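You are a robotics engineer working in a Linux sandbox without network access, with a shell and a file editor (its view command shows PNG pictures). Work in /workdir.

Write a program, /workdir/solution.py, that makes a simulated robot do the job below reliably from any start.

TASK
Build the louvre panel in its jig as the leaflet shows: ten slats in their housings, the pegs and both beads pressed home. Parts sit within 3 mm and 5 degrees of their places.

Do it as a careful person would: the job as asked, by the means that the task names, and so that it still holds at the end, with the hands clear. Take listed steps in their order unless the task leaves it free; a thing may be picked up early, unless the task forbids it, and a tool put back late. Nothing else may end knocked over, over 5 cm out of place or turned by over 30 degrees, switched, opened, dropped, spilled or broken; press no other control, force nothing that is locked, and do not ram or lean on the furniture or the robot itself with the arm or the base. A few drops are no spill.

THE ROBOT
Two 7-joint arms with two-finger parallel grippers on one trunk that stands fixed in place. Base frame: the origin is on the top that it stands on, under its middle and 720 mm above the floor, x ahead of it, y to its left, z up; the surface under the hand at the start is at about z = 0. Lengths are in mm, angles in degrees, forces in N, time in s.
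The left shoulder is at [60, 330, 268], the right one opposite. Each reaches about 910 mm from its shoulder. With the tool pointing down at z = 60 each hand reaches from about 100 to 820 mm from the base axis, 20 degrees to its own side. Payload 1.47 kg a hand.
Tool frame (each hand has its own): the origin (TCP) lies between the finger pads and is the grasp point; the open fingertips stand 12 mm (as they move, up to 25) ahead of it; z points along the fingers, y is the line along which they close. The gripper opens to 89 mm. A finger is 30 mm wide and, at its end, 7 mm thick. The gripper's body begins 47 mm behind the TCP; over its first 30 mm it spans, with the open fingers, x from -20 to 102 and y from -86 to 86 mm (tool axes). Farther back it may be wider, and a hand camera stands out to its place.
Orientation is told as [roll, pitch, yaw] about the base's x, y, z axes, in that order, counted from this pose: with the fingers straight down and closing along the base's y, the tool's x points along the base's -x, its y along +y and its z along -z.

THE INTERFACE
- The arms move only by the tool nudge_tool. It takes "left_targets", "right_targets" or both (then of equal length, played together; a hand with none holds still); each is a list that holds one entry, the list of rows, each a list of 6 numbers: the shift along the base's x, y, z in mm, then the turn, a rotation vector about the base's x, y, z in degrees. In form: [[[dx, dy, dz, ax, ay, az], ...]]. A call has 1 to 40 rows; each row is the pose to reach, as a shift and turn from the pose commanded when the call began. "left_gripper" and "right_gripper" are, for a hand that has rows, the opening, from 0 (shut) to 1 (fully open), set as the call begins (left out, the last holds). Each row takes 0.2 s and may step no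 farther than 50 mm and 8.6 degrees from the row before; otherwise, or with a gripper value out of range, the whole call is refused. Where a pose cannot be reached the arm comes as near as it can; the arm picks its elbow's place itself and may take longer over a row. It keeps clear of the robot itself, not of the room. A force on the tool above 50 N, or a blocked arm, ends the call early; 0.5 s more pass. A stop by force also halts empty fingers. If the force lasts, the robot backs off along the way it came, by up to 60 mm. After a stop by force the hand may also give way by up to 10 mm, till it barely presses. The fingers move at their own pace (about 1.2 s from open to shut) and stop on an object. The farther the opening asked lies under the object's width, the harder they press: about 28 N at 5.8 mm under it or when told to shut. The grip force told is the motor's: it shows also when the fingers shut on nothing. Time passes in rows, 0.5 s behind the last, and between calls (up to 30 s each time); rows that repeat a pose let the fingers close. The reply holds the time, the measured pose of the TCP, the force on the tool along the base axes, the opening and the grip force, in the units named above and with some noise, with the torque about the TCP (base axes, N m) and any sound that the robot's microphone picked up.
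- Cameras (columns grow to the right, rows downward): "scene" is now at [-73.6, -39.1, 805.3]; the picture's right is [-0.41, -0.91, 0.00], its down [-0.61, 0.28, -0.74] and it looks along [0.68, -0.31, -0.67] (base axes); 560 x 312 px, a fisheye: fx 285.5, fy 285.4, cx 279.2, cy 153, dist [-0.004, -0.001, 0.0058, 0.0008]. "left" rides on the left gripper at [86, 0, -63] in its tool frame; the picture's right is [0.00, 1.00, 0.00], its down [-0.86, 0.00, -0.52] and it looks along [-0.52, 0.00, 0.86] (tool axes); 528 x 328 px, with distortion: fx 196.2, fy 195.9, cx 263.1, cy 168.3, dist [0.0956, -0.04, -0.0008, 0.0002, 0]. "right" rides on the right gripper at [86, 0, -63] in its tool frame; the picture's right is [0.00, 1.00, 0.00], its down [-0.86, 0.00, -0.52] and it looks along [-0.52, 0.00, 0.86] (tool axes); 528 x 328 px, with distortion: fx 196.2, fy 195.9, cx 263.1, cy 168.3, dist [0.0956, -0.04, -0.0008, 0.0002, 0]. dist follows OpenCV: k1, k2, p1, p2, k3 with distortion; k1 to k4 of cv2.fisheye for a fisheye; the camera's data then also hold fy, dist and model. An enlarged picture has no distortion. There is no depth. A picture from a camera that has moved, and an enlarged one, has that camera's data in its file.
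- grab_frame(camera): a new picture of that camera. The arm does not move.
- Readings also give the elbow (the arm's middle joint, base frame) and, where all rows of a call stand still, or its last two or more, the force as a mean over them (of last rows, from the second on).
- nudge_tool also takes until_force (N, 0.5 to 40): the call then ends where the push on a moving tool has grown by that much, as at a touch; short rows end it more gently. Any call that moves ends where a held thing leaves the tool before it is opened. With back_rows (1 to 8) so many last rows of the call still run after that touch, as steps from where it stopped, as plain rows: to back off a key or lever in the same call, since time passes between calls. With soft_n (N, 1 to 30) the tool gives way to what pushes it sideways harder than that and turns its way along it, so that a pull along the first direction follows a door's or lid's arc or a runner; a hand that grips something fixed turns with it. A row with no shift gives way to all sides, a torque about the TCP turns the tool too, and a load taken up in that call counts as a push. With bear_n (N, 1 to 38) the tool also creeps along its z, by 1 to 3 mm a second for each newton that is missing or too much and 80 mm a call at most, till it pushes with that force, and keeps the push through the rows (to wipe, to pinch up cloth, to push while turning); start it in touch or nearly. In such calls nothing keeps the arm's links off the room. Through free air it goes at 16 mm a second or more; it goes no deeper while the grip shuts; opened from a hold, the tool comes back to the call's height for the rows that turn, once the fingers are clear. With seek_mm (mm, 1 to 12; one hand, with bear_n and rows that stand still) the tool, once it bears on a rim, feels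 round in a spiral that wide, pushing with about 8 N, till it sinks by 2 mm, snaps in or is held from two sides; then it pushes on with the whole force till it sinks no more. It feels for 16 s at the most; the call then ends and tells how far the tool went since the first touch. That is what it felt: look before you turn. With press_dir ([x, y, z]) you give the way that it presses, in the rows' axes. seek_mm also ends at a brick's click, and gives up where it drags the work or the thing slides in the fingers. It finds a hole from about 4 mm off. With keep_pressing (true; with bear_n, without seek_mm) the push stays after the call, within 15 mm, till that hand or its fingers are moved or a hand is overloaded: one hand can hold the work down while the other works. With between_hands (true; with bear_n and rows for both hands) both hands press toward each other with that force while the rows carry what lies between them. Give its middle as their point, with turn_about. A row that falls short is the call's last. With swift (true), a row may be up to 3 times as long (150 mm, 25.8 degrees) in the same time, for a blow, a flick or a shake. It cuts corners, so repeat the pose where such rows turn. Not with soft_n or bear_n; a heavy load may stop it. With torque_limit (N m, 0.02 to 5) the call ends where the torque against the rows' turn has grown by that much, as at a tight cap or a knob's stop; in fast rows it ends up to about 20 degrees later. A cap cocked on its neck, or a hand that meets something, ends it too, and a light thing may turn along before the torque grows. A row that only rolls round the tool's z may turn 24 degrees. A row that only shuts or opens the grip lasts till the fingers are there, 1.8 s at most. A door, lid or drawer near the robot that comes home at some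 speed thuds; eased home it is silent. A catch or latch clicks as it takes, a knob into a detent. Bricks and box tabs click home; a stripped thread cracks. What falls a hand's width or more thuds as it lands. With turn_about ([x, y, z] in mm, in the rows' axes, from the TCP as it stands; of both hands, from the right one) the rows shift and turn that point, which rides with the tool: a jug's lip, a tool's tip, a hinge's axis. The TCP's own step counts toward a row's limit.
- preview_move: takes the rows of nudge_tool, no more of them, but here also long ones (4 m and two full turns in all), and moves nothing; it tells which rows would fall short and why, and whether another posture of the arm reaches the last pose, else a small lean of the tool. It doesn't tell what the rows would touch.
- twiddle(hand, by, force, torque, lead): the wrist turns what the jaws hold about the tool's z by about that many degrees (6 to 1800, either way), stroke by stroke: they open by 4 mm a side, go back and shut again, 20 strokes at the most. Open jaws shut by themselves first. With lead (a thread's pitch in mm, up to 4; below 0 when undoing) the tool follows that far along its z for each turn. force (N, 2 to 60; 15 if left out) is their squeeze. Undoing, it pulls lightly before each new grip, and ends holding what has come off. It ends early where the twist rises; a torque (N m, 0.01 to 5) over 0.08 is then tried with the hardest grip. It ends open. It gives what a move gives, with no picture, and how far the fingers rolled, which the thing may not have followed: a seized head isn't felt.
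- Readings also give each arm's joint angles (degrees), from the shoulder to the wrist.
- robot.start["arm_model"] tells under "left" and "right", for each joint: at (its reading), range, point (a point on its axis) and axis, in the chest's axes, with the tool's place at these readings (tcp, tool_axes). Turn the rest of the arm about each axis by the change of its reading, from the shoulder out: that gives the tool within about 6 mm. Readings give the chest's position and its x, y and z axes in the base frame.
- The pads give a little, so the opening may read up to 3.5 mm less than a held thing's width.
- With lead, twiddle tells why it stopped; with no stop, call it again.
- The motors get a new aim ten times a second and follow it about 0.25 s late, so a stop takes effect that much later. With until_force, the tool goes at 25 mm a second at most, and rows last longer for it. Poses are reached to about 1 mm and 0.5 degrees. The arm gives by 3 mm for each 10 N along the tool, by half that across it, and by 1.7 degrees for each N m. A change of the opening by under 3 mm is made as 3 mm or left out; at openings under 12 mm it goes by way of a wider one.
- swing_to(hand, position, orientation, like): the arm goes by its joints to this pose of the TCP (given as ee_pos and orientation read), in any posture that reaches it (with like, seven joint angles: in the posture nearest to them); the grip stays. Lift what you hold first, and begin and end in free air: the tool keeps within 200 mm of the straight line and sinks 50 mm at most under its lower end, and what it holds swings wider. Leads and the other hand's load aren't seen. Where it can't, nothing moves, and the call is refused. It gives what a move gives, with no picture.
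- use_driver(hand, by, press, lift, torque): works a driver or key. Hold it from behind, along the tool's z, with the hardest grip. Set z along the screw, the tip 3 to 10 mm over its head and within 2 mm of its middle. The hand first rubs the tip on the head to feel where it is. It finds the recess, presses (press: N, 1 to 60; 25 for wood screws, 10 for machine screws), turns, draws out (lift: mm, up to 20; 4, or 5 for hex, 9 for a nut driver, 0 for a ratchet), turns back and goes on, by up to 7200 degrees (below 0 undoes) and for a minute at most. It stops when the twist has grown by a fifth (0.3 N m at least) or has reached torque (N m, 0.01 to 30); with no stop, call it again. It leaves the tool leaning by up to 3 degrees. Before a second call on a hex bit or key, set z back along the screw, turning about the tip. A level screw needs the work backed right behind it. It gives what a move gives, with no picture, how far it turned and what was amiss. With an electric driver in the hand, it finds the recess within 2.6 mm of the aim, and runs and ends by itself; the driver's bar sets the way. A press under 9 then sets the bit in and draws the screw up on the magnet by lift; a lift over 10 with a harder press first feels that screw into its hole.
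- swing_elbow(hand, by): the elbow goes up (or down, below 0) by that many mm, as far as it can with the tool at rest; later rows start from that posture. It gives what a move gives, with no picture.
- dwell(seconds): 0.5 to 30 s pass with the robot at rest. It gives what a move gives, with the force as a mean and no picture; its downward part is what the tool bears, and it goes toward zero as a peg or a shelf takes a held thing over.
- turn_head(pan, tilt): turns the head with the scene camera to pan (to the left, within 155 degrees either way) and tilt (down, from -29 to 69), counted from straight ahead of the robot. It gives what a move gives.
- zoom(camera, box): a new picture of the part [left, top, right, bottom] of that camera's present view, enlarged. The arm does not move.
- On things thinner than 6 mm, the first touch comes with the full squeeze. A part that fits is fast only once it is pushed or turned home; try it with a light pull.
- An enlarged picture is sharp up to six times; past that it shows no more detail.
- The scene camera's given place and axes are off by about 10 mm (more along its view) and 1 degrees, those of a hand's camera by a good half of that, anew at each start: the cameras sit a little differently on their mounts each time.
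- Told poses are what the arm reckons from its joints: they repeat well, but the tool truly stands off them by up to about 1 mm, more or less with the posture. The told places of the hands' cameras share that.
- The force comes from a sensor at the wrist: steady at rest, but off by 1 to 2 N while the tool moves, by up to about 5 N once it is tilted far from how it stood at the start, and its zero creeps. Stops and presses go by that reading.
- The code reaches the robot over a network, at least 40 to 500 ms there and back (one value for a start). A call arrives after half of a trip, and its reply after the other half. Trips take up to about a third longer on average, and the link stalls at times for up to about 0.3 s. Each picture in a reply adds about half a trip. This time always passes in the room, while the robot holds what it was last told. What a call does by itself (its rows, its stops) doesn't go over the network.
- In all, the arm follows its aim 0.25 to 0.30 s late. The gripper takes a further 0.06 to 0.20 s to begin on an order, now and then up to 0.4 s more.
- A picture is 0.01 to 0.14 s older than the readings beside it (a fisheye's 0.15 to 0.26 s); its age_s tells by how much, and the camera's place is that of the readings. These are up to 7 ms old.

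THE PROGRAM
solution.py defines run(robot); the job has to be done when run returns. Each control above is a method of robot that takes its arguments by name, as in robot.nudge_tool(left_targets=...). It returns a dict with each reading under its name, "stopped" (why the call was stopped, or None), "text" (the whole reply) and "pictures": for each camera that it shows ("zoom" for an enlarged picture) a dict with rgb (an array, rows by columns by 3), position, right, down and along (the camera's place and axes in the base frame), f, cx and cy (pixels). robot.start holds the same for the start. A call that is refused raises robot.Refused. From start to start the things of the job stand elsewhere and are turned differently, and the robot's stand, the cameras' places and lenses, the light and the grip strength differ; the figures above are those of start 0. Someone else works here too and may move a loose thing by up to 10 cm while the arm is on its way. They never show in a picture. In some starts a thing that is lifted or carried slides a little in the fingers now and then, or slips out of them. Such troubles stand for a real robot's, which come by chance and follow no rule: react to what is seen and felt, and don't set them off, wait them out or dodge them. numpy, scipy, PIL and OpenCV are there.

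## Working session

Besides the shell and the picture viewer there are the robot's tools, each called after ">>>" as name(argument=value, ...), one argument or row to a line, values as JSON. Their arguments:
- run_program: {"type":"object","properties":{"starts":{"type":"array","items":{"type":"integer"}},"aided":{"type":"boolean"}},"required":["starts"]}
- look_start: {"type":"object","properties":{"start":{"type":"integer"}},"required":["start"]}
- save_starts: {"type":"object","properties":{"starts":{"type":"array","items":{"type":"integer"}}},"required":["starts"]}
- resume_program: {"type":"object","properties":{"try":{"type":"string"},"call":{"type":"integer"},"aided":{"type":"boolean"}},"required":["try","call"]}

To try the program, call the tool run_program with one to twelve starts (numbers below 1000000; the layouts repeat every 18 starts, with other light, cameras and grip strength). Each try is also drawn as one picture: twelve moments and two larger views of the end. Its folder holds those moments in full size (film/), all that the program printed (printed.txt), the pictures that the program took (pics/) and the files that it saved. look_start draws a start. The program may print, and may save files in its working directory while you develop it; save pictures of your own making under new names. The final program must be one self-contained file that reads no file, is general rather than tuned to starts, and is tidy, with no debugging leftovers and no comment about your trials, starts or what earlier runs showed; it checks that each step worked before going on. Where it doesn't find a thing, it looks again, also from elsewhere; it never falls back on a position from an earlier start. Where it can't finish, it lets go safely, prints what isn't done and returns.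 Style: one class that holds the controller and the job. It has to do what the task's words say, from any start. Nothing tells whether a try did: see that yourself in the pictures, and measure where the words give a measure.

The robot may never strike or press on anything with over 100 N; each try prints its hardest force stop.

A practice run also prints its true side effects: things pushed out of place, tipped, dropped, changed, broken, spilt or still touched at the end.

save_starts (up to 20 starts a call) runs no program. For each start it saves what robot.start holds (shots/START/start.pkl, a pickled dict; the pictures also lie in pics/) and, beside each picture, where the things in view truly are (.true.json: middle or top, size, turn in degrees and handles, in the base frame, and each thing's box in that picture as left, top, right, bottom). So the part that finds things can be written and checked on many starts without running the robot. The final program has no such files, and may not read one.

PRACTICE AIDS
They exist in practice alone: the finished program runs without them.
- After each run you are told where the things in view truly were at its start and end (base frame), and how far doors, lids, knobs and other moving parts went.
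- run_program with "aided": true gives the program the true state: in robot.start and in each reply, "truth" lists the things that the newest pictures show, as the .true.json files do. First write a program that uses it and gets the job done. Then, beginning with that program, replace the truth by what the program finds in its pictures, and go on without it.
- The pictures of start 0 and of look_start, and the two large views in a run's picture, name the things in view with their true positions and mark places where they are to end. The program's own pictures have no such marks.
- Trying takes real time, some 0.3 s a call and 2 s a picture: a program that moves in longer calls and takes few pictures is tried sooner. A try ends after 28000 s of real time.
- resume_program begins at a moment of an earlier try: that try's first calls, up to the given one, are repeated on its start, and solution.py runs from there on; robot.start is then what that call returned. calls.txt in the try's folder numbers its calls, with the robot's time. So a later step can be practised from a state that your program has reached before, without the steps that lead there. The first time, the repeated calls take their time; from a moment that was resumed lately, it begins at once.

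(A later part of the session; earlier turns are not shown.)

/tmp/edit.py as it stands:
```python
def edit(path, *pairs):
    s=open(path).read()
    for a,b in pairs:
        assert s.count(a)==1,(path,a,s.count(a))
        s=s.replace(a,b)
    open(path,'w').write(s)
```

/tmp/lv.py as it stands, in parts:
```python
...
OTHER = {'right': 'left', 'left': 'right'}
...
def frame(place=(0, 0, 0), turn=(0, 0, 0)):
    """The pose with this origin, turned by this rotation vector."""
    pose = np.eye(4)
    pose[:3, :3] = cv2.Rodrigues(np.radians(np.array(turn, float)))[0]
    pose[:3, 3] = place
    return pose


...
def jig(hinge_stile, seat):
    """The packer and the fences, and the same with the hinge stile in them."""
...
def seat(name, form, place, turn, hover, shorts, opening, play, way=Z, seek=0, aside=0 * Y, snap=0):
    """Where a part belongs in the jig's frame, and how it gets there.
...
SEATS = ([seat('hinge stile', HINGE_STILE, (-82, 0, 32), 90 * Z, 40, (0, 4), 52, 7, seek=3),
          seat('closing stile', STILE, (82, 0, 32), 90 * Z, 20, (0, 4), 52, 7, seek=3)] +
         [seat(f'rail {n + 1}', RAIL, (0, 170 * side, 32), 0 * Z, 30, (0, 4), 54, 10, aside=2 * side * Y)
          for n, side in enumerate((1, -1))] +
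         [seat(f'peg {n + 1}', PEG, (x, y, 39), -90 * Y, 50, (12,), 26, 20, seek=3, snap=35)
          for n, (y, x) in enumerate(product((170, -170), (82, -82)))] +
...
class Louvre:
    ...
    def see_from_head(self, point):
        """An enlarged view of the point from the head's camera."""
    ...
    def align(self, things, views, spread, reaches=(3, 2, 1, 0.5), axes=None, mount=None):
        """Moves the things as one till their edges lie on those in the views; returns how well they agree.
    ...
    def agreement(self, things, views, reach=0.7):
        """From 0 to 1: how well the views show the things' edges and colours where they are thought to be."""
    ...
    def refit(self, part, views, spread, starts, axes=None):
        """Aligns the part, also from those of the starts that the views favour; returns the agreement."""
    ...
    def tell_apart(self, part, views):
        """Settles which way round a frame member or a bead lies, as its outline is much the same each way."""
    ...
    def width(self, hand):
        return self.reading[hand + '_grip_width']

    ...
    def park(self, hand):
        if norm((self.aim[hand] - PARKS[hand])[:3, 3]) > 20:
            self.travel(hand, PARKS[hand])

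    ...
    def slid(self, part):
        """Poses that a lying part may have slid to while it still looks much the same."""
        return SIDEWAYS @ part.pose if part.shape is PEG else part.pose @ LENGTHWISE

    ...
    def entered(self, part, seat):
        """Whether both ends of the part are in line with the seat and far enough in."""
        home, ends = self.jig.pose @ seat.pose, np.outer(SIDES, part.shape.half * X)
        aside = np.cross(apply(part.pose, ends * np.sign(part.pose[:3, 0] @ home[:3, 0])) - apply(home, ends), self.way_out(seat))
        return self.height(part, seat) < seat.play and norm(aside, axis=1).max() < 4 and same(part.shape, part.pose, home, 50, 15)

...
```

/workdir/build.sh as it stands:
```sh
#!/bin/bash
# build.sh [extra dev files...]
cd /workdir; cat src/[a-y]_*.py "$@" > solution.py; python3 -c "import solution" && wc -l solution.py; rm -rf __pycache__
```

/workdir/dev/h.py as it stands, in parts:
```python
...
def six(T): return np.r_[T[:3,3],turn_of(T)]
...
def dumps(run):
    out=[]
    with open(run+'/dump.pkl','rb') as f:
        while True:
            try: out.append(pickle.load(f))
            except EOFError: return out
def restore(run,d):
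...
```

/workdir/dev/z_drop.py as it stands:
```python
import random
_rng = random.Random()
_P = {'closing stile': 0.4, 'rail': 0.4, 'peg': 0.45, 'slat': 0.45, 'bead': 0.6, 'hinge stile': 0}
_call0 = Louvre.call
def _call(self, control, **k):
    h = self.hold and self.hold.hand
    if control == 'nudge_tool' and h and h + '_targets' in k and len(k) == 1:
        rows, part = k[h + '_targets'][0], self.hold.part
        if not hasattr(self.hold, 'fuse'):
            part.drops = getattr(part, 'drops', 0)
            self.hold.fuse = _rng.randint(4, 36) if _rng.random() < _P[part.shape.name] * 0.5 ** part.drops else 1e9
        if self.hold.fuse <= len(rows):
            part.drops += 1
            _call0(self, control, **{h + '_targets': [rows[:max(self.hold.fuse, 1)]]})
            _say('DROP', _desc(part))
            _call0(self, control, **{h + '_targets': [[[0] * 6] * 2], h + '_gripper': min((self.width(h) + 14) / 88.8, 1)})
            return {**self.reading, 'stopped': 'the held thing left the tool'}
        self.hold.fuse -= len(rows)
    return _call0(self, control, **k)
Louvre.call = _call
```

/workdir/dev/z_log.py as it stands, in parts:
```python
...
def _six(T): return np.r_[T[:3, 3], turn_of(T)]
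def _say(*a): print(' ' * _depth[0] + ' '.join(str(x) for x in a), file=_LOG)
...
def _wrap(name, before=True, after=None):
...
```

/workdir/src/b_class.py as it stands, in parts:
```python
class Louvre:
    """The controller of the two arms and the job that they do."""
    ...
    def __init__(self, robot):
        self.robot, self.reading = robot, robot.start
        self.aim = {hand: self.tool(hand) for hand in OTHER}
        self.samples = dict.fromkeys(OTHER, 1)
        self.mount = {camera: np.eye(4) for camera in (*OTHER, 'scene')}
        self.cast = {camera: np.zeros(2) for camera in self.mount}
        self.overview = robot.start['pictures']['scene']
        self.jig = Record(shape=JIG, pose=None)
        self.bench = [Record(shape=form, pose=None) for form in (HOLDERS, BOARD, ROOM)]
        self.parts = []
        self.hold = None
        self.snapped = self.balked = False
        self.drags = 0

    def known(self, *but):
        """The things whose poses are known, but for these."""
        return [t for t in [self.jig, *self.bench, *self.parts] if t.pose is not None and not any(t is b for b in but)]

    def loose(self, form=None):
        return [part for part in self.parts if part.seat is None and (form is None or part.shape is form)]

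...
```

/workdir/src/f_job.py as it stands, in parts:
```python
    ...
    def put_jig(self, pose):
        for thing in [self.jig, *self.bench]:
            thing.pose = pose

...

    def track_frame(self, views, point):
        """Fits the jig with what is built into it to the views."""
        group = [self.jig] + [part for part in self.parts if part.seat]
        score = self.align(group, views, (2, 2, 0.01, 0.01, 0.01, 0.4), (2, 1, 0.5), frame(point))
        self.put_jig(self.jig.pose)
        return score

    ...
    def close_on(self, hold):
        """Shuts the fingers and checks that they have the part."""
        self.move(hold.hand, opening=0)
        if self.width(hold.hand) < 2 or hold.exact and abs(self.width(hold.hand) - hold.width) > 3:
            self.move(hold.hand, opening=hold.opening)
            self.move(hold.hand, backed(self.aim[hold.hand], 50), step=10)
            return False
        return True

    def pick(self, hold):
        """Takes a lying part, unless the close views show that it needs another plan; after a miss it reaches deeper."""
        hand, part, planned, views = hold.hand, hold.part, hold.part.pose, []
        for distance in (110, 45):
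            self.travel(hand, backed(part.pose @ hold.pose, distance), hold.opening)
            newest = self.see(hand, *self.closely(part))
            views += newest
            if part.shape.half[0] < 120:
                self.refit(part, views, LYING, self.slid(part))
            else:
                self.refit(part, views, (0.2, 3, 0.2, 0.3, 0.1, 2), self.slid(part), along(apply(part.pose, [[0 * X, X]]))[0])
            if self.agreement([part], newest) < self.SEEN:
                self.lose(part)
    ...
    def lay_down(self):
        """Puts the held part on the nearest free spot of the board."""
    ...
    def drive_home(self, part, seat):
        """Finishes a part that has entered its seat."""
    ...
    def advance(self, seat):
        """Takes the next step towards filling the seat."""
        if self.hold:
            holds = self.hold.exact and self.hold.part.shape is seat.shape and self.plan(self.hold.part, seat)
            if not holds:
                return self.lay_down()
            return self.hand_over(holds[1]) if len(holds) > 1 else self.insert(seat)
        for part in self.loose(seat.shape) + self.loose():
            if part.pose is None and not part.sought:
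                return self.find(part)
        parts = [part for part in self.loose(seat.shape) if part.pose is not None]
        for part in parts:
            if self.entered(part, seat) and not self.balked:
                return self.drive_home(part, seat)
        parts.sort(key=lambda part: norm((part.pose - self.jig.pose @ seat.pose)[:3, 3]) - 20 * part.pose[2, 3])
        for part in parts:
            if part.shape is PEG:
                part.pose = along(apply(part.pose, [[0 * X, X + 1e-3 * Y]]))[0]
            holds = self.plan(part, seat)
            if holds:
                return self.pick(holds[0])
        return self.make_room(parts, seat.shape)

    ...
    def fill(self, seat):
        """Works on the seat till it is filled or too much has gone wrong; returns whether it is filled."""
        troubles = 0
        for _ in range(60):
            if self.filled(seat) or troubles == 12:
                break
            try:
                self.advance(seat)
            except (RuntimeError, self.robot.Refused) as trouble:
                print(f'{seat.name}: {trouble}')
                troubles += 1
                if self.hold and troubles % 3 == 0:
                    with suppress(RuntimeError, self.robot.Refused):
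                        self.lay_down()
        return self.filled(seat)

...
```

>>> resume_program(
  try="039_start58",
  call=855,
  aided=true,
)

```text
start 58: the program ran to its end; ended at 3889 s after 800 calls; force stops 0; side effects: shutter hinged was pushed out of place; picture: runs/042_start58/film.png
truly, at the start (base frame, mm): closing stile middle [660.0, -227.0, 32.0], turned 90.0 degrees; louvre rail middle [377.0, -668.0, 32.0], turned -71.0 degrees; louvre rail middle [467.0, -580.0, 32.0], turned 90.0 degrees; louvre slat middle [607.0, 18.0, 33.0], turned 90.0 degrees; louvre slat middle [607.0, 65.0, 33.0], turned 90.0 degrees; louvre slat middle [607.0, 112.0, 33.0], turned 90.0 degrees; louvre slat middle [607.0, 159.0, 33.0], turned 90.0 degrees; louvre slat middle [607.0, 206.0, 33.0], turned 90.0 degrees; louvre slat middle [437.0, 18.0, 33.0], turned 90.0 degrees; louvre slat middle [437.0, 65.0, 33.0], turned 90.0 degrees; louvre slat middle [437.0, 112.0, 33.0], turned 90.0 degrees; louvre slat middle [437.0, 159.0, 33.0], turned 90.0 degrees; louvre slat middle [437.0, 206.0, 33.0], turned 90.0 degrees; cover bead middle [522.0, -517.0, 26.0], turned -180.0 degrees; oak peg middle [637.0, -667.0, 39.0], turned 90.0 degrees; oak peg middle [637.0, -631.0, 39.0], turned 90.0 degrees
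truly, at the end (base frame, mm): closing stile middle [553.0, -220.0, 36.0], turned 130.0 degrees; louvre rail middle [599.0, -403.0, 45.0], turned -50.0 degrees; louvre rail middle [382.0, -141.0, 35.0], turned 130.0 degrees; louvre slat middle [429.0, -198.0, 37.0], turned 130.0 degrees; louvre slat middle [465.0, -240.0, 38.0], turned 131.0 degrees; louvre slat middle [500.0, -284.0, 40.0], turned 133.0 degrees; louvre slat middle [560.0, 66.0, 30.0], turned 0.0 degrees; louvre slat middle [605.0, 185.0, 33.0], turned 90.0 degrees; louvre slat middle [411.0, -176.0, 36.0], turned 129.0 degrees; louvre slat middle [447.0, -219.0, 37.0], turned 131.0 degrees; louvre slat middle [482.0, -262.0, 39.0], turned 132.0 degrees; louvre slat middle [518.0, -305.0, 40.0], turned 133.0 degrees; louvre slat middle [435.0, 184.0, 33.0], turned 90.0 degrees; cover bead middle [522.0, -539.0, 26.0], turned -180.0 degrees; oak peg middle [536.0, -454.0, 63.0], turned 112.0 degrees; oak peg middle [662.0, -350.0, 47.0], turned 142.0 degrees
A rail is nowhere to be seen.
rail 1: the rail slipped out of the fingers
rail 1: the rail slipped out of the fingers
rail 1: the rail slipped out of the fingers
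rail 1: the rail slipped out of the fingers
rail 1: the rail slipped out of the fingers
rail 1: the rail is not where it was
rail 1: the rail is not where it was
rail 1: the fingers met something above the rail
rail 1: the fingers met something above the rail
rail 1: the fingers met something above the rail
rail 1: the fingers met something above the rail
rail 1: the fingers met something above the rail
Not done: rail 1, rail 2, bead 2
```

```bash
cd /workdir; grep -v "^ *held" runs/042_start58/log.txt | cut -c1-170 | grep -v " \. #" | head -90
```

```text
> fill hinge stile t=1800
> fill closing stile t=1800
> fill rail 1 t=1800
> fill rail 2 t=1800
> inspect [4] t=1800
 frame 0.20 [497.04, -225.02, 0.46]
  frame 0.37 [497.69, -222.59, 0.66]
  refit 0.17 last 0.17 rail@[494.9 -54.3  70.2   1.1 -12.2   1.2] err [-0.1 24.7 38.2] yaw 90.0 tilt 0 #8
  frame 0.32 [495.84, -221.18, 0.68]
  refit 0.20 last 0.20 rail@[ 498.1 -393.5   33.2    0.3   -0.3    0.3] err [ 1.1 25.5  1.2] yaw -90.0 tilt 0 #10
unfilled ['rail 1', 'rail 2']
> fill hinge stile t=1816
> fill closing stile t=1816
> fill rail 1 t=1816
 > find rail@None t=1816
  search 0.43 rail@[ 500.5 -370.1   54.7   87.9    0.1   -0.7] err [ 3.5 48.9 22.7] yaw -90.0 tilt 0 2.4s
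  refit 0.20 last 0.26 rail@[ 497.2 -371.3   49.2   86.2    1.6   -3.2] err [ 0.2 47.7 17.2] yaw -90.0 tilt 0 #23
  refit 0.18 last 0.28 rail@[ 496.8 -371.1   48.2   90.     1.6   -3.6] err [-0.2 47.9 16.2] yaw -90.0 tilt 0 #23
  search 0.41 rail@[ 497.8 -361.4   68.9  -10.8   -1.7    3. ] err [ 0.8 57.6 36.9] yaw -90.0 tilt 0 2.3s
  refit 0.18 last 0.18 rail@[ 497.5 -363.    65.4  -15.8   -1.6    2. ] err [ 0.5 56.  33.4] yaw -90.0 tilt 0 #29
  refit 0.17 last 0.19 rail@[ 497.3 -362.2   62.5    0.    -1.2    1.3] err [ 0.3 56.8 30.5] yaw -90.0 tilt 0 #29
  search 0.18 rail@[ 472.1 -571.1   30.5    3.4   -2.7    1.3] err [ -24.9 -152.1   -1.5] yaw -90.0 tilt 0 2.2s
  > take_stock t=1862
   search 0.51 rail@[ 498.  -420.9   31.2   -1.3   -0.3    0.4] err [ 1.  -1.9 -0.8] yaw -90.0 tilt 0 7.4s
   refit 0.62 last 0.53 rail@[ 497.4 -419.6   31.1    0.1    0.4    0.7] err [ 0.4 -0.6 -0.9] yaw -90.0 tilt 0 #51
   search 0.23 rail@[ 497.2 -396.4   34.4   -7.9    0.3    0.4] err [ 0.2 22.6  2.4] yaw -90.0 tilt 0 7.3s
   search 0.68 bead@[ 523.  -487.    33.3   -0.9  179.7   -6.9] err [ 1.  52.   7.3] yaw -180.0 tilt 0 4.5s
   refit 0.65 last 0.61 bead@[ 523.4 -486.5   32.8   -0.9  179.9   -1.2] err [ 1.4 52.5  6.8] yaw -180.0 tilt 0 #57
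  stock missing ['rail'] 21.0s
 > find rail@None t=1940
  search 0.19 rail@[ 497.5 -396.6   33.2    4.4   -0.2    0.5] err [ 0.5 22.4  1.2] yaw -90.0 tilt 0 2.7s
  > take_stock t=1954
   search 0.14 rail@[ 467.2 -573.8   32.5   -4.7   -2.2    0.7] err [ -29.8 -154.8    0.5] yaw -90.0 tilt 0 7.2s
  stock missing ['rail'] 7.7s
  search 0.21 rail@[ 473.7 -647.3   27.     7.6    0.6   -1. ] err [ -23.3 -228.3   -5. ] yaw -90.0 tilt 0 2.5s
  search 0.22 rail@[ 496.7 -391.9   33.1   -0.1   -0.5    1.9] err [-0.3 27.1  1.1] yaw -90.0 tilt 0 2.6s
  search 0.38 rail@[ 578.9 -472.4   62.8   55.3    0.6   -1.1] err [ 81.9 -53.4  30.8] yaw -90.0 tilt 0 2.6s
  refit 0.24 last 0.48 rail@[ 575.9 -471.8   53.4   64.     1.5   -1.1] err [ 78.9 -52.8  21.4] yaw -90.0 tilt 0 #104
  search 0.35 rail@[ 567.1 -475.1   62.2    1.2  -76.   161.3] err [ 70.1 -56.1  30.2] yaw -90.0 tilt 0 2.4s
  refit 0.22 last 0.10 rail@[ 568.6 -475.    54.5    7.2  -85.8  156.2] err [ 71.6 -56.   22.5] yaw -90.0 tilt 0 #110
  search 0.28 rail@[ 497.3 -395.8   29.4   -4.9    1.2    0.8] err [ 0.3 23.2 -2.6] yaw -90.0 tilt 0 2.5s
  search 0.23 rail@[ 497.6 -394.3   32.6    1.     0.    -0. ] err [ 0.6 24.7  0.6] yaw -90.0 tilt 0 2.5s
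  search 0.26 rail@[ 475.6 -571.3   36.7   -3.3   -1.6    2.7] err [ -21.4 -152.3    4.7] yaw -90.0 tilt 0 2.5s
  search 0.29 rail@[ 499.7 -394.2   32.8   -4.1    0.5    0.8] err [ 2.7 24.8  0.8] yaw -90.0 tilt 0 2.3s
  search 0.43 rail@[492.9 -50.1  35.9  -1.4  -0.2   0.9] err [-2.1 28.9  3.9] yaw 90.0 tilt 0 2.5s
  refit 0.10 last 0.12 rail@[493.5 -54.2  37.7   1.2   1.3   0.4] err [-1.5 24.8  5.7] yaw 90.0 tilt 0 #145
  search 0.33 rail@[ 506.6 -540.8   48.  -141.1    3.4   -7.2] err [   9.6 -121.8   16. ] yaw -90.0 tilt 0 2.3s
  search 0.36 rail@[ 497.1 -394.2   33.1    3.4    0.    -2.5] err [ 0.1 24.8  1.1] yaw -90.0 tilt 0 2.3s
  refit 0.21 last 0.26 rail@[ 497.3 -396.4   32.6    3.    -0.2    0.3] err [ 0.3 22.6  0.6] yaw -90.0 tilt 0 #158
  refit 0.22 last 0.27 rail@[ 497.8 -398.    33.1  180.     0.7    0. ] err [ 0.8 21.   1.1] yaw -90.0 tilt 0 #158
  search 0.08 rail@[ 473.4 -575.7   38.1    9.5   -1.4    0.4] err [ -23.6 -156.7    6.1] yaw -90.0 tilt 0 2.1s
  search 0.22 rail@[ 471.5 -644.8   27.    -2.2   -2.2   -0.3] err [ -25.5 -225.8   -5. ] yaw -90.0 tilt 0 1.9s
  search 0.00 rail@None  2.1s
  search 0.26 rail@[140.4 455.7  38.8 -31.5 -13.6 -43.9] err [-354.6  534.7    6.8] yaw 90.0 tilt 0 2.1s
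  search 0.00 rail@None  2.2s
 plan rail@[ 497.5 -420.5   31.3   -0.6    0.2    0.4] 7.8s
 > pick right PINCH [ -0.1  -0.4  35.9  -0.3  -1.  180. ] w40 o58 of rail@[ 497.5 -420.5   31.3   -0.6    0.2    0.4] t=2257
  refit 0.66 last 0.66 rail@[ 497.2 -419.8   31.3   -0.6    0.2    0.6] err [ 0.2 -0.8 -0.7] yaw -90.0 tilt 0 #186
  refit 0.67 last 0.65 rail@[ 497.4 -419.8   31.3   -0.6    0.2    0.5] err [ 0.4 -0.8 -0.7] yaw -90.0 tilt 0 #188
 > lay_down t=2287
  !! lay_down the rail slipped out of the fingers
 > find rail@None t=2290
  search 0.61 rail@[ 497.2 -419.8   32.1   -0.1    0.8 -179.5] err [ 0.2 -0.8  0.1] yaw -90.0 tilt 0 2.3s
  refit 0.62 last 0.59 rail@[ 497.2 -419.9   31.3   -0.5   -0.6 -179.4] err [ 0.2 -0.9 -0.7] yaw -90.0 tilt 0 #205
 plan rail@[ 497.2 -419.8   31.3   -0.5   -0.7 -179.5] 7.8s
 > pick right PINCH [ 0.2  0.3 36.  -0.4  0.3 -0. ] w40 o58 of rail@[ 497.2 -419.8   31.3   -0.5   -0.7 -179.5] t=2319
  refit 0.65 last 0.65 rail@[ 496.9 -419.7   31.4   -0.6   -0.6 -179.4] err [-0.1 -0.7 -0.6] yaw -90.0 tilt 0 #207
  refit 0.67 last 0.65 rail@[ 497.1 -419.7   31.4   -0.3   -0.6 -179.4] err [ 0.1 -0.7 -0.6] yaw -90.0 tilt 0 #209
 > lay_down t=2344
  !! lay_down the rail slipped out of the fingers
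 > find rail@None t=2347
  search 0.55 rail@[ 496.8 -419.4   31.3    0.3    0.1    0.4] err [-0.2 -0.4 -0.7] yaw -90.0 tilt 0 2.3s
  refit 0.63 last 0.58 rail@[ 497.2 -419.4   31.6   -0.2    0.1    0.6] err [ 0.2 -0.4 -0.4] yaw -90.0 tilt 0 #226
 plan rail@[ 497.2 -419.4   31.7   -0.2    0.1    0.6] 7.8s
 > pick right PINCH [ -0.1  -0.1  36.1  -0.2  -0.2 180. ] w40 o58 of rail@[ 497.2 -419.4   31.7   -0.2    0.1    0.6] t=2375
  refit 0.64 last 0.64 rail@[ 496.9 -419.3   31.7   -0.1    0.1    0.6] err [-0.1 -0.3 -0.3] yaw -90.0 tilt 0 #228
  refit 0.67 last 0.66 rail@[ 497.  -419.3   31.7   -0.1    0.     0.6] err [-0.  -0.3 -0.3] yaw -90.0 tilt 0 #230
 > lay_down t=2400
  !! lay_down the rail slipped out of the fingers
 > find rail@None t=2402
  search 0.57 rail@[ 497.5 -419.6   31.6    0.4    0.1    0.6] err [ 0.5 -0.6 -0.4] yaw -90.0 tilt 0 2.2s
  refit 0.62 last 0.60 rail@[ 497.6 -419.6   31.8   -0.3    0.1    0.8] err [ 0.6 -0.6 -0.2] yaw -90.0 tilt 0 #247
 plan rail@[ 497.6 -419.5   31.8   -0.3    0.     0.7] 7.2s
 > pick right PINCH [ -0.   -0.2  36.1  -0.   -0.5 180. ] w40 o58 of rail@[ 497.6 -419.5   31.8   -0.3    0.     0.7] t=2431
  refit 0.66 last 0.66 rail@[ 497.2 -419.4   31.9   -0.3    0.     0.9] err [ 0.2 -0.4 -0.1] yaw -90.0 tilt 0 #249
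  refit 0.67 last 0.65 rail@[ 497.3 -419.4   31.9   -0.3   -0.     0.8] err [ 0.3 -0.4 -0.1] yaw -90.0 tilt 0 #251
 > lay_down t=2456
  !! lay_down the rail slipped out of the fingers
 > find rail@None t=2458
  search 0.61 rail@[ 497.  -420.1   32.3    0.1    0.3 -179.4] err [-0.  -1.1  0.3] yaw -90.0 tilt 0 2.2s
```

```bash
cd /workdir; grep -h "is not where it was" runs/0[23]*/printed.txt | sort | uniq -c; grep -h "^ *frame 0" runs/03[18]*/log.txt | awk '{print $2}' | sort -n | awk '{a[NR]=$1} END{print NR,a[1],a[2],a[5],a[int(NR*.05)],a[int(NR/2)]}'; cd dev; cat > p15.py <<'E'
from h import *
run='../runs/039_start58'; D=dumps(run)
for c in (861,886,907,929,950,971):
    d=next(d for d in D if d['call']==c and d['name']=='refit'); L,p,vs=restore(run,d); p.pose=d['pose']
    s=L.refit(p,vs,(3,)*6,L.slid(p)); L.tell_apart(p,vs); t=[t for t in d['truth'] if 'bead' in t['name']][0]
    print(c,round(s,2),round(L.agreement([p],vs),2),six(p.pose),t['centre'],L.entered(p,SEATS[19]))
run='../runs/039_start68'; D=dumps(run)
for c in (137,158,184,190):
    d=next(d for d in D if d['call']==c and d['name']=='refit'); L,p,vs=restore(run,d); p.pose=d['pose']
    s=L.refit(p,vs,(3,)*6,L.slid(p)); L.tell_apart(p,vs)
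    print(c,round(s,2),round(L.agreement([p],vs),2),six(p.pose))
E
python3 p15.py
```

```text
      1 bead 2: the bead is not where it was
      2 bead 2: the frame is not where it was
      9 peg 1: the peg is not where it was
      1 peg 2: the peg is not where it was
      3 peg 3: the peg is not where it was
      3 rail 1: the rail is not where it was
      3 rail 2: the rail is not where it was
      8 slat 1: the frame is not where it was
      2 slat 3: the slat is not where it was
656 0.50 0.51 0.52 0.55 0.67
861 0.57 0.48 [ 420.85 -221.88   62.7    -0.41    0.4    90.67] [420.0, -228.0, 58.0] False
886 0.48 0.48 [ 420.95 -228.94   52.21   -0.08   -0.08  -89.58] [420.0, -226.0, 51.0] True
907 0.5 0.45 [ 420.95 -223.7    53.24   -0.2     0.19   90.36] [420.0, -226.0, 51.0] False
929 0.48 0.48 [ 420.85 -216.68   51.37   -0.13    0.13   90.41] [420.0, -226.0, 51.0] False
950 0.48 0.54 [ 420.03 -227.21   49.68    0.21    0.21  -89.65] [419.0, -226.0, 51.0] True
971 0.47 0.47 [ 420.29 -230.69   52.22    0.04    0.04  -89.59] [419.0, -226.0, 51.0] True
137 0.4 0.4 [ 488.23 -444.29   48.32  -33.33    0.69    2.31]
158 0.27 0.29 [ 488.82 -446.15   52.39  -37.52   -1.73    0.49]
184 0.41 0.41 [ 488.07 -444.07   47.98  -33.85    0.68    2.24]
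190 0.3 0.39 [ 488.12 -444.15   47.8   -33.63    0.66    2.32]
```

```bash
cd /workdir; awk '/fill bead 2/{f=1} f' runs/039_start58/log.txt | grep "heard\|snap" | cut -c1-250; awk '/fill bead 2/{f=1} f' runs/039_start58/log.txt | tail -14 | cut -c1-170; grep -h -A4 "> press bead" runs/03[189]*/log.txt | grep "until_force\|bear_n': 36" | awk '{printf "%s %s | ", $4,$8} END{print ""}' | fold -w 200 | head -20
```

```text
  . #1028 r  [429.8, -229.7, 83.9] F [-1.9, -0.5, 1.7] T [0.05, -0.3, 0.0] w 0.0 J [34, 10, -21, 130, 8, 58, -83] row 1 (right hand): the held thing left the tool; the commanded pose i ['heard: snap']
  refit 0.48 last 0.45 bead@[ 418.8 -224.1   53.2   14.5   14.5   89.7] err [-0.2  1.9  2.2] yaw -90.0 tilt 0 #1002
  . #1004 r {'until_force': 4} [427.9, -223.9, 80.3] F [-1.9, 0.1, 1.2] T [0.02, -0.31, 0.02] w 44.1 J [50, 13, -37, 128, 13, 60, -87]  
  . #1005 r  [431.9, -224.1, 85.0] F [2.1, -0.9, 8.2] T [-0.08, -0.39, 0.03] w 0.0 J [50, 12, -37, 128, 13, 60, -86]  
  !! pick the fingers missed the bead
 > find bead@None t=2112
  search 0.51 bead@[ 420.8 -228.5   60.2  119.  -118.1  -16.4] err [ 1.8 -1.5  9.2] yaw -90.0 tilt 0 2.0s
  refit 0.47 last 0.45 bead@[ 420.9 -229.4   60.4  118.1 -117.3  -18.4] err [ 1.9 -2.4  9.4] yaw -90.0 tilt 0 #1021
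 > pick right grip [ 0.   0.  29.1  0.   0.   0. ] w26 o44 of bead@[ 418.9 -229.4   52.8  -13.7   13.9  -88.8] t=2145
  refit 0.47 last 0.47 bead@[ 418.8 -229.4   52.8  -13.7   13.9  -88.7] err [-0.2 -2.4  1.8] yaw -90.0 tilt 0 #1023
  refit 0.47 last 0.45 bead@[ 418.8 -229.4   52.8  -13.7   13.9  -88.7] err [-0.2 -2.4  1.8] yaw -90.0 tilt 0 #1025
  . #1027 r {'until_force': 4} [428.3, -229.6, 80.5] F [-1.7, -0.1, 1.1] T [0.05, -0.3, 0.0] w 44.1 J [34, 10, -21, 130, 9, 58, -84]  
  . #1028 r  [429.8, -229.7, 83.9] F [-1.9, -0.5, 1.7] T [0.05, -0.3, 0.0] w 0.0 J [34, 10, -21, 130, 8, 58, -83] row 1 (right hand): the held thing left the tool; the co
  !! pick the fingers missed the bead
END t=2167 calls 1031 cpu 178
{'until_force': 84.9] | {'bear_n': 83.3] | {'until_force': 84.8] | {'bear_n': 83.4] | {'until_force': 84.8] | {'bear_n': 83.5] | {'until_force': 85.0] | {'bear_n': 83.6] | {'until_force': 84.8] | {'be
ar_n': 83.4] | {'until_force': 84.9] | {'bear_n': 83.3] | {'until_force': 84.4] | {'bear_n': 83.1] | {'until_force': 84.6] | {'bear_n': 83.1] | {'until_force': 84.8] | {'bear_n': 83.5] | {'until_force
': 84.8] | {'bear_n': 83.5] | {'until_force': 84.6] | {'bear_n': 83.1] | {'until_force': 84.5] | {'bear_n': 83.0] | {'until_force': 84.8] | {'bear_n': 83.7] | {'until_force': 84.8] | {'bear_n': 83.3] 
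| {'until_force': 84.9] | {'bear_n': 83.5] | {'until_force': 84.9] | {'bear_n': 83.5] | {'until_force': 84.7] | {'bear_n': 83.4] | {'until_force': 84.7] | {'bear_n': 83.2] | {'until_force': 83.6] | {'
bear_n': 83.3] | {'until_force': 83.6] | {'bear_n': 83.3] | {'until_force': 83.6] | {'bear_n': 83.2] | {'until_force': 84.9] | {'bear_n': 83.5] | {'until_force': 88.5] | {'bear_n': 83.4] | {'until_for
ce': 87.8] | {'bear_n': 87.6] | {'until_force': 90.9] | {'until_force': 84.3] | {'bear_n': 83.0] | {'until_force': 84.4] | {'bear_n': 83.1] | {'until_force': 83.2] | {'bear_n': 83.0] | {'until_force':
 84.9] | {'bear_n': 83.3] | 
```

```bash
cd /workdir/dev; python3 - <<'E'
from edit import edit
edit('../src/b_class.py',("        self.hold = None\n","        self.hold = self.latest = None\n"))
edit('../src/f_job.py',
("""    def track_frame(self, views, point):
""","""    def find_frame(self):
        \"\"\"Looks from the head whether the board has been pushed, with all that lies on it.\"\"\"
        def fit(shift):
            for thing, pose in zip(things, poses):
                thing.pose = frame((*shift, 0)) @ pose
            return self.agreement(things[:5], views, 3) - 0.04 * any(shift)

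        for hand in OTHER:
            self.park(hand)
        views, things = self.see_from_head(self.jig.pose[:3, 3]), self.known(*self.bench)
        poses = [thing.pose for thing in things]
        best = max(product(range(-48, 49, 6), repeat=2), key=fit)
        fit(best)
        if any(best):
            self.align(things, views, (4, 4, 0, 0, 0, 2), (4, 3, 2, 1))
            self.put_jig(self.jig.pose)

    def track_frame(self, views, point):
"""),
("""        \"\"\"Shuts the fingers and checks that they have the part.\"\"\"
""","""        \"\"\"Shuts the fingers and checks that they have the part, and that it hasn't snapped into the frame.\"\"\"
"""),
("if self.width(hold.hand) < 2 or hold.exact and abs(self.width(hold.hand) - hold.width) > 3:",
 "if self.snapped or self.width(hold.hand) < 2 or hold.exact and abs(self.width(hold.hand) - hold.width) > 3:"),
("""        hand, part, planned, views = hold.hand, hold.part, hold.part.pose, []
""","""        hand, part, planned, views = hold.hand, hold.part, hold.part.pose, []
        self.latest = part
"""),
("""        for part in self.loose(seat.shape) + self.loose():
""","""        if self.snapped and self.latest.shape is seat.shape:
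            return self.drive_home(self.latest, seat)
        for part in self.loose(seat.shape) + self.loose():
"""),
("""                if self.hold and troubles % 3 == 0:
                    with suppress(RuntimeError, self.robot.Refused):
                        self.lay_down()
""","""                if troubles % 3 == 0:
                    with suppress(RuntimeError, self.robot.Refused):
                        if self.hold:
                            self.lay_down()
                        self.find_frame()
"""))
E
cat > z_push.py <<'E'
_fill0 = Louvre.fill
_when = random.Random().choice(['rail 1', 'peg 2', 'slat 3', 'bead 1'])
def _fill(self, seat):
    global _when
    if seat.name == _when:
        _when, r = None, random.Random()
        change = self.jig.pose @ frame((r.uniform(-8, 8), r.choice((-1, 1)) * r.uniform(12, 24), 0), r.uniform(-1.5, 1.5) * Z) @ inv(self.jig.pose)
        for t in self.known(): t.pose = change @ t.pose
        _say('PUSHED', _six(self.jig.pose))
    return _fill0(self, seat)
Louvre.fill = _fill
_wrap('find_frame', True, lambda s, r, t: _say('found frame', _six(s.jig.pose), '%.1fs' % t))
E
cat > p16.py <<'E'
from h import *
import random
for run in ('../runs/039_start58','../runs/039_start60','../runs/038_start57','../runs/031_start24'):
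    D=[d for d in dumps(run) if any(v[0]=='scene' for v in d['views']) and d['held'] and d['name']=='refit']
    for d in D[1::9]:
        L,p,vs=restore(run,d); p.pose=None; L.park=lambda h:None; L.see_from_head=lambda pt:[v for v in vs if v.camera=='scene']
        true=L.jig.pose; r=random; k=r.random()<.7
        change=true@frame((k*r.uniform(-15,15),k*r.uniform(-30,30),0),k*r.uniform(-2,2)*Z)@inv(true)
        for t in L.known(): t.pose=change@t.pose
        e0=six(inv(true)@L.jig.pose)[[0,1,5]]; t0=time.time(); L.find_frame(); print(run[-11:],d['call'],e0,six(inv(true)@L.jig.pose)[[0,1,5]],round(time.time()-t0))
E
python3 p16.py
```

```text
039_start58 63 [ -3.88 -13.82  -1.82] [-0.5  -0.29 -0.01] 3
039_start58 327 [ 0. -0.  0.] [ 0. -0.  0.] 3
039_start58 416 [ 9.43 -3.62  0.24] [-0.04 -1.02  0.13] 4
039_start58 546 [  1.25 -28.58   0.41] [ 0.37 -1.07  0.1 ] 5
039_start58 758 [-5.03 14.05  0.74] [ 0.39 -0.47 -0.18] 4
039_start60 62 [  4.12 -17.76  -0.72] [-0.43  0.04 -0.  ] 3
038_start57 70 [ -2.82 -11.98  -0.54] [-1.51  0.2   0.09] 3
038_start57 297 [0. 0. 0.] [0. 0. 0.] 3
038_start57 419 [  9.86 -11.96  -0.94] [-1.66  0.06  0.18] 4
038_start57 532 [-7.46  0.61 -0.75] [-2.33 -0.28  0.02] 3
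038_start57 654 [-11.87   8.09  -1.13] [-1.18  0.27  0.09] 4
031_start24 62 [ 14.35 -10.81   1.19] [ 0.85  0.09 -0.23] 3
031_start24 258 [-13.81 -11.82  -1.92] [ 0.87 -0.54 -0.21] 3
031_start24 361 [  4.48 -15.47   0.48] [ 1.18  0.22 -0.13] 4
031_start24 454 [ 13.57 -19.68  -1.43] [ 1.32 -1.34 -0.12] 4
```

```bash
cd /workdir; ./build.sh dev/z_log.py dev/z_drop.py dev/z_push.py
```

```text
1645 solution.py
```

>>> run_program(
  starts=[82,61,62,63,65,66],
  aided=true,
)

```text
start 82: the program ran to its end; ended at 14 s after 9 calls; force stops 0; side effects: none; picture: runs/043_start82/film.png
truly, at the start (base frame, mm): closing stile middle [610.0, 123.0, 32.0], turned 90.0 degrees; louvre rail middle [458.0, -361.0, 24.0], turned 86.0 degrees; louvre rail middle [417.0, -230.0, 32.0], turned 90.0 degrees; louvre slat middle [557.0, 368.0, 33.0], turned 90.0 degrees; louvre slat middle [557.0, 415.0, 33.0], turned 90.0 degrees; louvre slat middle [557.0, 462.0, 33.0], turned 90.0 degrees; louvre slat middle [557.0, 509.0, 33.0], turned 90.0 degrees; louvre slat middle [557.0, 556.0, 33.0], turned 90.0 degrees; louvre slat middle [387.0, 368.0, 33.0], turned 90.0 degrees; louvre slat middle [387.0, 415.0, 33.0], turned 90.0 degrees; louvre slat middle [387.0, 462.0, 33.0], turned 90.0 degrees; louvre slat middle [387.0, 509.0, 33.0], turned 90.0 degrees; louvre slat middle [387.0, 556.0, 33.0], turned 90.0 degrees; cover bead middle [472.0, -167.0, 26.0], turned -180.0 degrees; oak peg middle [587.0, -317.0, 39.0], turned 90.0 degrees; oak peg middle [587.0, -281.0, 39.0], turned 90.0 degrees
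truly, at the end (base frame, mm): closing stile middle [610.0, 123.0, 32.0], turned 90.0 degrees; louvre rail middle [458.0, -361.0, 24.0], turned 86.0 degrees; louvre rail middle [417.0, -230.0, 32.0], turned 90.0 degrees; louvre slat middle [557.0, 368.0, 33.0], turned 90.0 degrees; louvre slat middle [557.0, 415.0, 33.0], turned 90.0 degrees; louvre slat middle [557.0, 462.0, 33.0], turned 90.0 degrees; louvre slat middle [557.0, 509.0, 33.0], turned 90.0 degrees; louvre slat middle [557.0, 556.0, 33.0], turned 90.0 degrees; louvre slat middle [387.0, 368.0, 33.0], turned 90.0 degrees; louvre slat middle [387.0, 415.0, 33.0], turned 90.0 degrees; louvre slat middle [387.0, 462.0, 33.0], turned 90.0 degrees; louvre slat middle [387.0, 509.0, 33.0], turned 90.0 degrees; louvre slat middle [387.0, 556.0, 33.0], turned 90.0 degrees; cover bead middle [472.0, -167.0, 26.0], turned -180.0 degrees; oak peg middle [587.0, -317.0, 39.0], turned 90.0 degrees; oak peg middle [587.0, -281.0, 39.0], turned 90.0 degrees
Cut short: the right hand fell short
Cut short: the right hand fell short
Cut short: the right hand fell short
Not done: hinge stile, closing stile, rail 1, rail 2, peg 1, peg 2, peg 3, peg 4, slat 1, slat 2, slat 3, slat 4, slat 5, slat 6, slat 7, slat 8, slat 9, slat 10, bead 1, bead 2

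start 61: the program ran to its end; ended at 23 s after 9 calls; force stops 0; side effects: pressed on vice jaw with the arm or base; picture: runs/043_start61/film.png
truly, at the start (base frame, mm): closing stile middle [660.0, -127.0, 32.0], turned 90.0 degrees; louvre rail middle [395.0, -562.0, 32.0], turned -86.0 degrees; louvre rail middle [467.0, -480.0, 32.0], turned 90.0 degrees; louvre slat middle [607.0, 118.0, 33.0], turned 90.0 degrees; louvre slat middle [607.0, 165.0, 33.0], turned 90.0 degrees; louvre slat middle [607.0, 212.0, 33.0], turned 90.0 degrees; louvre slat middle [607.0, 259.0, 33.0], turned 90.0 degrees; louvre slat middle [607.0, 306.0, 33.0], turned 90.0 degrees; louvre slat middle [437.0, 118.0, 33.0], turned 90.0 degrees; louvre slat middle [437.0, 165.0, 33.0], turned 90.0 degrees; louvre slat middle [437.0, 212.0, 33.0], turned 90.0 degrees; louvre slat middle [437.0, 259.0, 33.0], turned 90.0 degrees; louvre slat middle [437.0, 306.0, 33.0], turned 90.0 degrees; cover bead middle [522.0, -417.0, 26.0], turned -180.0 degrees; oak peg middle [637.0, -567.0, 39.0], turned 90.0 degrees; oak peg middle [637.0, -531.0, 39.0], turned 90.0 degrees
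truly, at the end (base frame, mm): closing stile middle [660.0, -127.0, 32.0], turned 90.0 degrees; louvre rail middle [395.0, -562.0, 32.0], turned -86.0 degrees; louvre rail middle [467.0, -480.0, 32.0], turned 90.0 degrees; louvre slat middle [607.0, 118.0, 33.0], turned 90.0 degrees; louvre slat middle [607.0, 165.0, 33.0], turned 90.0 degrees; louvre slat middle [607.0, 212.0, 33.0], turned 90.0 degrees; louvre slat middle [607.0, 259.0, 33.0], turned 90.0 degrees; louvre slat middle [607.0, 306.0, 33.0], turned 90.0 degrees; louvre slat middle [437.0, 118.0, 33.0], turned 90.0 degrees; louvre slat middle [437.0, 165.0, 33.0], turned 90.0 degrees; louvre slat middle [437.0, 212.0, 33.0], turned 90.0 degrees; louvre slat middle [437.0, 259.0, 33.0], turned 90.0 degrees; louvre slat middle [437.0, 306.0, 33.0], turned 90.0 degrees; cover bead middle [522.0, -417.0, 26.0], turned -180.0 degrees; oak peg middle [637.0, -567.0, 39.0], turned 90.0 degrees; oak peg middle [637.0, -531.0, 39.0], turned 90.0 degrees
Cut short: the right arm was stopped on its way
Cut short: the right arm was stopped on its way
Cut short: the right arm was stopped on its way
Not done: hinge stile, closing stile, rail 1, rail 2, peg 1, peg 2, peg 3, peg 4, slat 1, slat 2, slat 3, slat 4, slat 5, slat 6, slat 7, slat 8, slat 9, slat 10, bead 1, bead 2

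start 62: the program ran to its end; ended at 24 s after 9 calls; force stops 0; side effects: pressed on vice jaw with the arm or base; picture: runs/043_start62/film.png
truly, at the start (base frame, mm): closing stile middle [660.0, -127.0, 32.0], turned 90.0 degrees; louvre rail middle [416.0, -563.0, 32.0], turned -83.0 degrees; louvre rail middle [467.0, -480.0, 32.0], turned 90.0 degrees; louvre slat middle [607.0, 118.0, 33.0], turned 90.0 degrees; louvre slat middle [607.0, 165.0, 33.0], turned 90.0 degrees; louvre slat middle [607.0, 212.0, 33.0], turned 90.0 degrees; louvre slat middle [607.0, 259.0, 33.0], turned 90.0 degrees; louvre slat middle [607.0, 306.0, 33.0], turned 90.0 degrees; louvre slat middle [437.0, 118.0, 33.0], turned 90.0 degrees; louvre slat middle [437.0, 165.0, 33.0], turned 90.0 degrees; louvre slat middle [437.0, 212.0, 33.0], turned 90.0 degrees; louvre slat middle [437.0, 259.0, 33.0], turned 90.0 degrees; louvre slat middle [437.0, 306.0, 33.0], turned 90.0 degrees; cover bead middle [437.0, -417.0, 26.0], turned 175.0 degrees; oak peg middle [637.0, -567.0, 39.0], turned 90.0 degrees; oak peg middle [637.0, -531.0, 39.0], turned 90.0 degrees
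truly, at the end (base frame, mm): closing stile middle [660.0, -127.0, 32.0], turned 90.0 degrees; louvre rail middle [416.0, -563.0, 32.0], turned -83.0 degrees; louvre rail middle [467.0, -480.0, 32.0], turned 90.0 degrees; louvre slat middle [607.0, 118.0, 33.0], turned 90.0 degrees; louvre slat middle [607.0, 165.0, 33.0], turned 90.0 degrees; louvre slat middle [607.0, 212.0, 33.0], turned 90.0 degrees; louvre slat middle [607.0, 259.0, 33.0], turned 90.0 degrees; louvre slat middle [607.0, 306.0, 33.0], turned 90.0 degrees; louvre slat middle [437.0, 118.0, 33.0], turned 90.0 degrees; louvre slat middle [437.0, 165.0, 33.0], turned 90.0 degrees; louvre slat middle [437.0, 212.0, 33.0], turned 90.0 degrees; louvre slat middle [437.0, 259.0, 33.0], turned 90.0 degrees; louvre slat middle [437.0, 306.0, 33.0], turned 90.0 degrees; cover bead middle [437.0, -417.0, 26.0], turned 175.0 degrees; oak peg middle [637.0, -567.0, 39.0], turned 90.0 degrees; oak peg middle [637.0, -531.0, 39.0], turned 90.0 degrees
Cut short: the right arm was stopped on its way
Cut short: the right arm was stopped on its way
Cut short: the right arm was stopped on its way
Not done: hinge stile, closing stile, rail 1, rail 2, peg 1, peg 2, peg 3, peg 4, slat 1, slat 2, slat 3, slat 4, slat 5, slat 6, slat 7, slat 8, slat 9, slat 10, bead 1, bead 2

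start 63: the program ran to its end; ended at 21 s after 9 calls; force stops 0; side effects: pressed on vice jaw with the arm or base; picture: runs/043_start63/film.png
truly, at the start (base frame, mm): closing stile middle [660.0, -127.0, 32.0], turned 90.0 degrees; louvre rail middle [445.0, -559.0, 32.0], turned 92.0 degrees; louvre rail middle [467.0, -480.0, 32.0], turned 90.0 degrees; louvre slat middle [607.0, 118.0, 33.0], turned 90.0 degrees; louvre slat middle [607.0, 165.0, 33.0], turned 90.0 degrees; louvre slat middle [607.0, 212.0, 33.0], turned 90.0 degrees; louvre slat middle [607.0, 259.0, 33.0], turned 90.0 degrees; louvre slat middle [607.0, 306.0, 33.0], turned 90.0 degrees; louvre slat middle [437.0, 118.0, 33.0], turned 90.0 degrees; louvre slat middle [437.0, 165.0, 33.0], turned 90.0 degrees; louvre slat middle [437.0, 212.0, 33.0], turned 90.0 degrees; louvre slat middle [437.0, 259.0, 33.0], turned 90.0 degrees; louvre slat middle [437.0, 306.0, 33.0], turned 90.0 degrees; cover bead middle [522.0, -417.0, 26.0], turned -180.0 degrees; oak peg middle [637.0, -567.0, 39.0], turned 90.0 degrees; oak peg middle [637.0, -531.0, 39.0], turned 90.0 degrees
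truly, at the end (base frame, mm): closing stile middle [660.0, -127.0, 32.0], turned 90.0 degrees; louvre rail middle [445.0, -559.0, 32.0], turned 92.0 degrees; louvre rail middle [467.0, -480.0, 32.0], turned 90.0 degrees; louvre slat middle [607.0, 118.0, 33.0], turned 90.0 degrees; louvre slat middle [607.0, 165.0, 33.0], turned 90.0 degrees; louvre slat middle [607.0, 212.0, 33.0], turned 90.0 degrees; louvre slat middle [607.0, 259.0, 33.0], turned 90.0 degrees; louvre slat middle [607.0, 306.0, 33.0], turned 90.0 degrees; louvre slat middle [437.0, 118.0, 33.0], turned 90.0 degrees; louvre slat middle [437.0, 165.0, 33.0], turned 90.0 degrees; louvre slat middle [437.0, 212.0, 33.0], turned 90.0 degrees; louvre slat middle [437.0, 259.0, 33.0], turned 90.0 degrees; louvre slat middle [437.0, 306.0, 33.0], turned 90.0 degrees; cover bead middle [522.0, -417.0, 26.0], turned -180.0 degrees; oak peg middle [637.0, -531.0, 39.0], turned 90.0 degrees; cover bead middle [538.0, -368.0, 26.0], turned 2.0 degrees
Cut short: the right arm was stopped on its way
Cut short: the right arm was stopped on its way
Cut short: the right arm was stopped on its way
Not done: hinge stile, closing stile, rail 1, rail 2, peg 1, peg 2, peg 3, peg 4, slat 1, slat 2, slat 3, slat 4, slat 5, slat 6, slat 7, slat 8, slat 9, slat 10, bead 1, bead 2

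start 65: the program ran to its end; ended at 22 s after 9 calls; force stops 0; side effects: pressed on vice jaw with the arm or base; picture: runs/043_start65/film.png
truly, at the start (base frame, mm): closing stile middle [660.0, -127.0, 32.0], turned 90.0 degrees; louvre rail middle [454.0, -614.0, 23.0], turned -85.0 degrees; louvre rail middle [467.0, -480.0, 32.0], turned 90.0 degrees; louvre slat middle [607.0, 118.0, 33.0], turned 90.0 degrees; louvre slat middle [607.0, 165.0, 33.0], turned 90.0 degrees; louvre slat middle [607.0, 212.0, 33.0], turned 90.0 degrees; louvre slat middle [607.0, 259.0, 33.0], turned 90.0 degrees; louvre slat middle [607.0, 306.0, 33.0], turned 90.0 degrees; louvre slat middle [437.0, 118.0, 33.0], turned 90.0 degrees; louvre slat middle [437.0, 165.0, 33.0], turned 90.0 degrees; louvre slat middle [437.0, 212.0, 33.0], turned 90.0 degrees; louvre slat middle [437.0, 259.0, 33.0], turned 90.0 degrees; louvre slat middle [437.0, 306.0, 33.0], turned 90.0 degrees; cover bead middle [522.0, -417.0, 26.0], turned -180.0 degrees; oak peg middle [637.0, -567.0, 39.0], turned 90.0 degrees; oak peg middle [637.0, -531.0, 39.0], turned 90.0 degrees
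truly, at the end (base frame, mm): closing stile middle [660.0, -127.0, 32.0], turned 90.0 degrees; louvre rail middle [454.0, -614.0, 23.0], turned -85.0 degrees; louvre rail middle [467.0, -480.0, 32.0], turned 90.0 degrees; louvre slat middle [607.0, 118.0, 33.0], turned 90.0 degrees; louvre slat middle [607.0, 165.0, 33.0], turned 90.0 degrees; louvre slat middle [607.0, 212.0, 33.0], turned 90.0 degrees; louvre slat middle [607.0, 259.0, 33.0], turned 90.0 degrees; louvre slat middle [607.0, 306.0, 33.0], turned 90.0 degrees; louvre slat middle [437.0, 118.0, 33.0], turned 90.0 degrees; louvre slat middle [437.0, 165.0, 33.0], turned 90.0 degrees; louvre slat middle [437.0, 212.0, 33.0], turned 90.0 degrees; louvre slat middle [437.0, 259.0, 33.0], turned 90.0 degrees; louvre slat middle [437.0, 306.0, 33.0], turned 90.0 degrees; cover bead middle [522.0, -417.0, 26.0], turned -180.0 degrees; oak peg middle [637.0, -567.0, 39.0], turned 90.0 degrees; oak peg middle [637.0, -531.0, 39.0], turned 90.0 degrees
Cut short: the right arm was stopped on its way
Cut short: the right arm was stopped on its way
Cut short: the right arm was stopped on its way
Not done: hinge stile, closing stile, rail 1, rail 2, peg 1, peg 2, peg 3, peg 4, slat 1, slat 2, slat 3, slat 4, slat 5, slat 6, slat 7, slat 8, slat 9, slat 10, bead 1, bead 2

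start 66: the program ran to its end; ended at 22 s after 9 calls; force stops 0; side effects: pressed on vice jaw with the arm or base; picture: runs/043_start66/film.png
truly, at the start (base frame, mm): closing stile middle [680.0, -103.0, 32.0], turned -81.0 degrees; louvre rail middle [467.0, -552.0, 32.0], turned 90.0 degrees; louvre rail middle [467.0, -480.0, 32.0], turned 90.0 degrees; louvre slat middle [607.0, 118.0, 33.0], turned 90.0 degrees; louvre slat middle [607.0, 165.0, 33.0], turned 90.0 degrees; louvre slat middle [607.0, 212.0, 33.0], turned 90.0 degrees; louvre slat middle [607.0, 259.0, 33.0], turned 90.0 degrees; louvre slat middle [607.0, 306.0, 33.0], turned 90.0 degrees; louvre slat middle [437.0, 118.0, 33.0], turned 90.0 degrees; louvre slat middle [437.0, 165.0, 33.0], turned 90.0 degrees; louvre slat middle [437.0, 212.0, 33.0], turned 90.0 degrees; louvre slat middle [437.0, 259.0, 33.0], turned 90.0 degrees; louvre slat middle [437.0, 306.0, 33.0], turned 90.0 degrees; cover bead middle [522.0, -417.0, 26.0], turned -180.0 degrees; oak peg middle [637.0, -567.0, 39.0], turned 90.0 degrees; oak peg middle [637.0, -531.0, 39.0], turned 90.0 degrees
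truly, at the end (base frame, mm): closing stile middle [680.0, -103.0, 32.0], turned -81.0 degrees; louvre rail middle [467.0, -552.0, 32.0], turned 90.0 degrees; louvre rail middle [467.0, -480.0, 32.0], turned 90.0 degrees; louvre slat middle [607.0, 118.0, 33.0], turned 90.0 degrees; louvre slat middle [607.0, 165.0, 33.0], turned 90.0 degrees; louvre slat middle [607.0, 212.0, 33.0], turned 90.0 degrees; louvre slat middle [607.0, 259.0, 33.0], turned 90.0 degrees; louvre slat middle [607.0, 306.0, 33.0], turned 90.0 degrees; louvre slat middle [437.0, 118.0, 33.0], turned 90.0 degrees; louvre slat middle [437.0, 165.0, 33.0], turned 90.0 degrees; louvre slat middle [437.0, 212.0, 33.0], turned 90.0 degrees; louvre slat middle [437.0, 259.0, 33.0], turned 90.0 degrees; louvre slat middle [437.0, 306.0, 33.0], turned 90.0 degrees; cover bead middle [522.0, -417.0, 26.0], turned -180.0 degrees; cover bead middle [522.0, -363.0, 26.0], turned -180.0 degrees; oak peg middle [637.0, -495.0, 39.0], turned 90.0 degrees
Cut short: the right arm was stopped on its way
Cut short: the right arm was stopped on its way
Cut short: the right arm was stopped on its way
Not done: hinge stile, closing stile, rail 1, rail 2, peg 1, peg 2, peg 3, peg 4, slat 1, slat 2, slat 3, slat 4, slat 5, slat 6, slat 7, slat 8, slat 9, slat 10, bead 1, bead 2
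```

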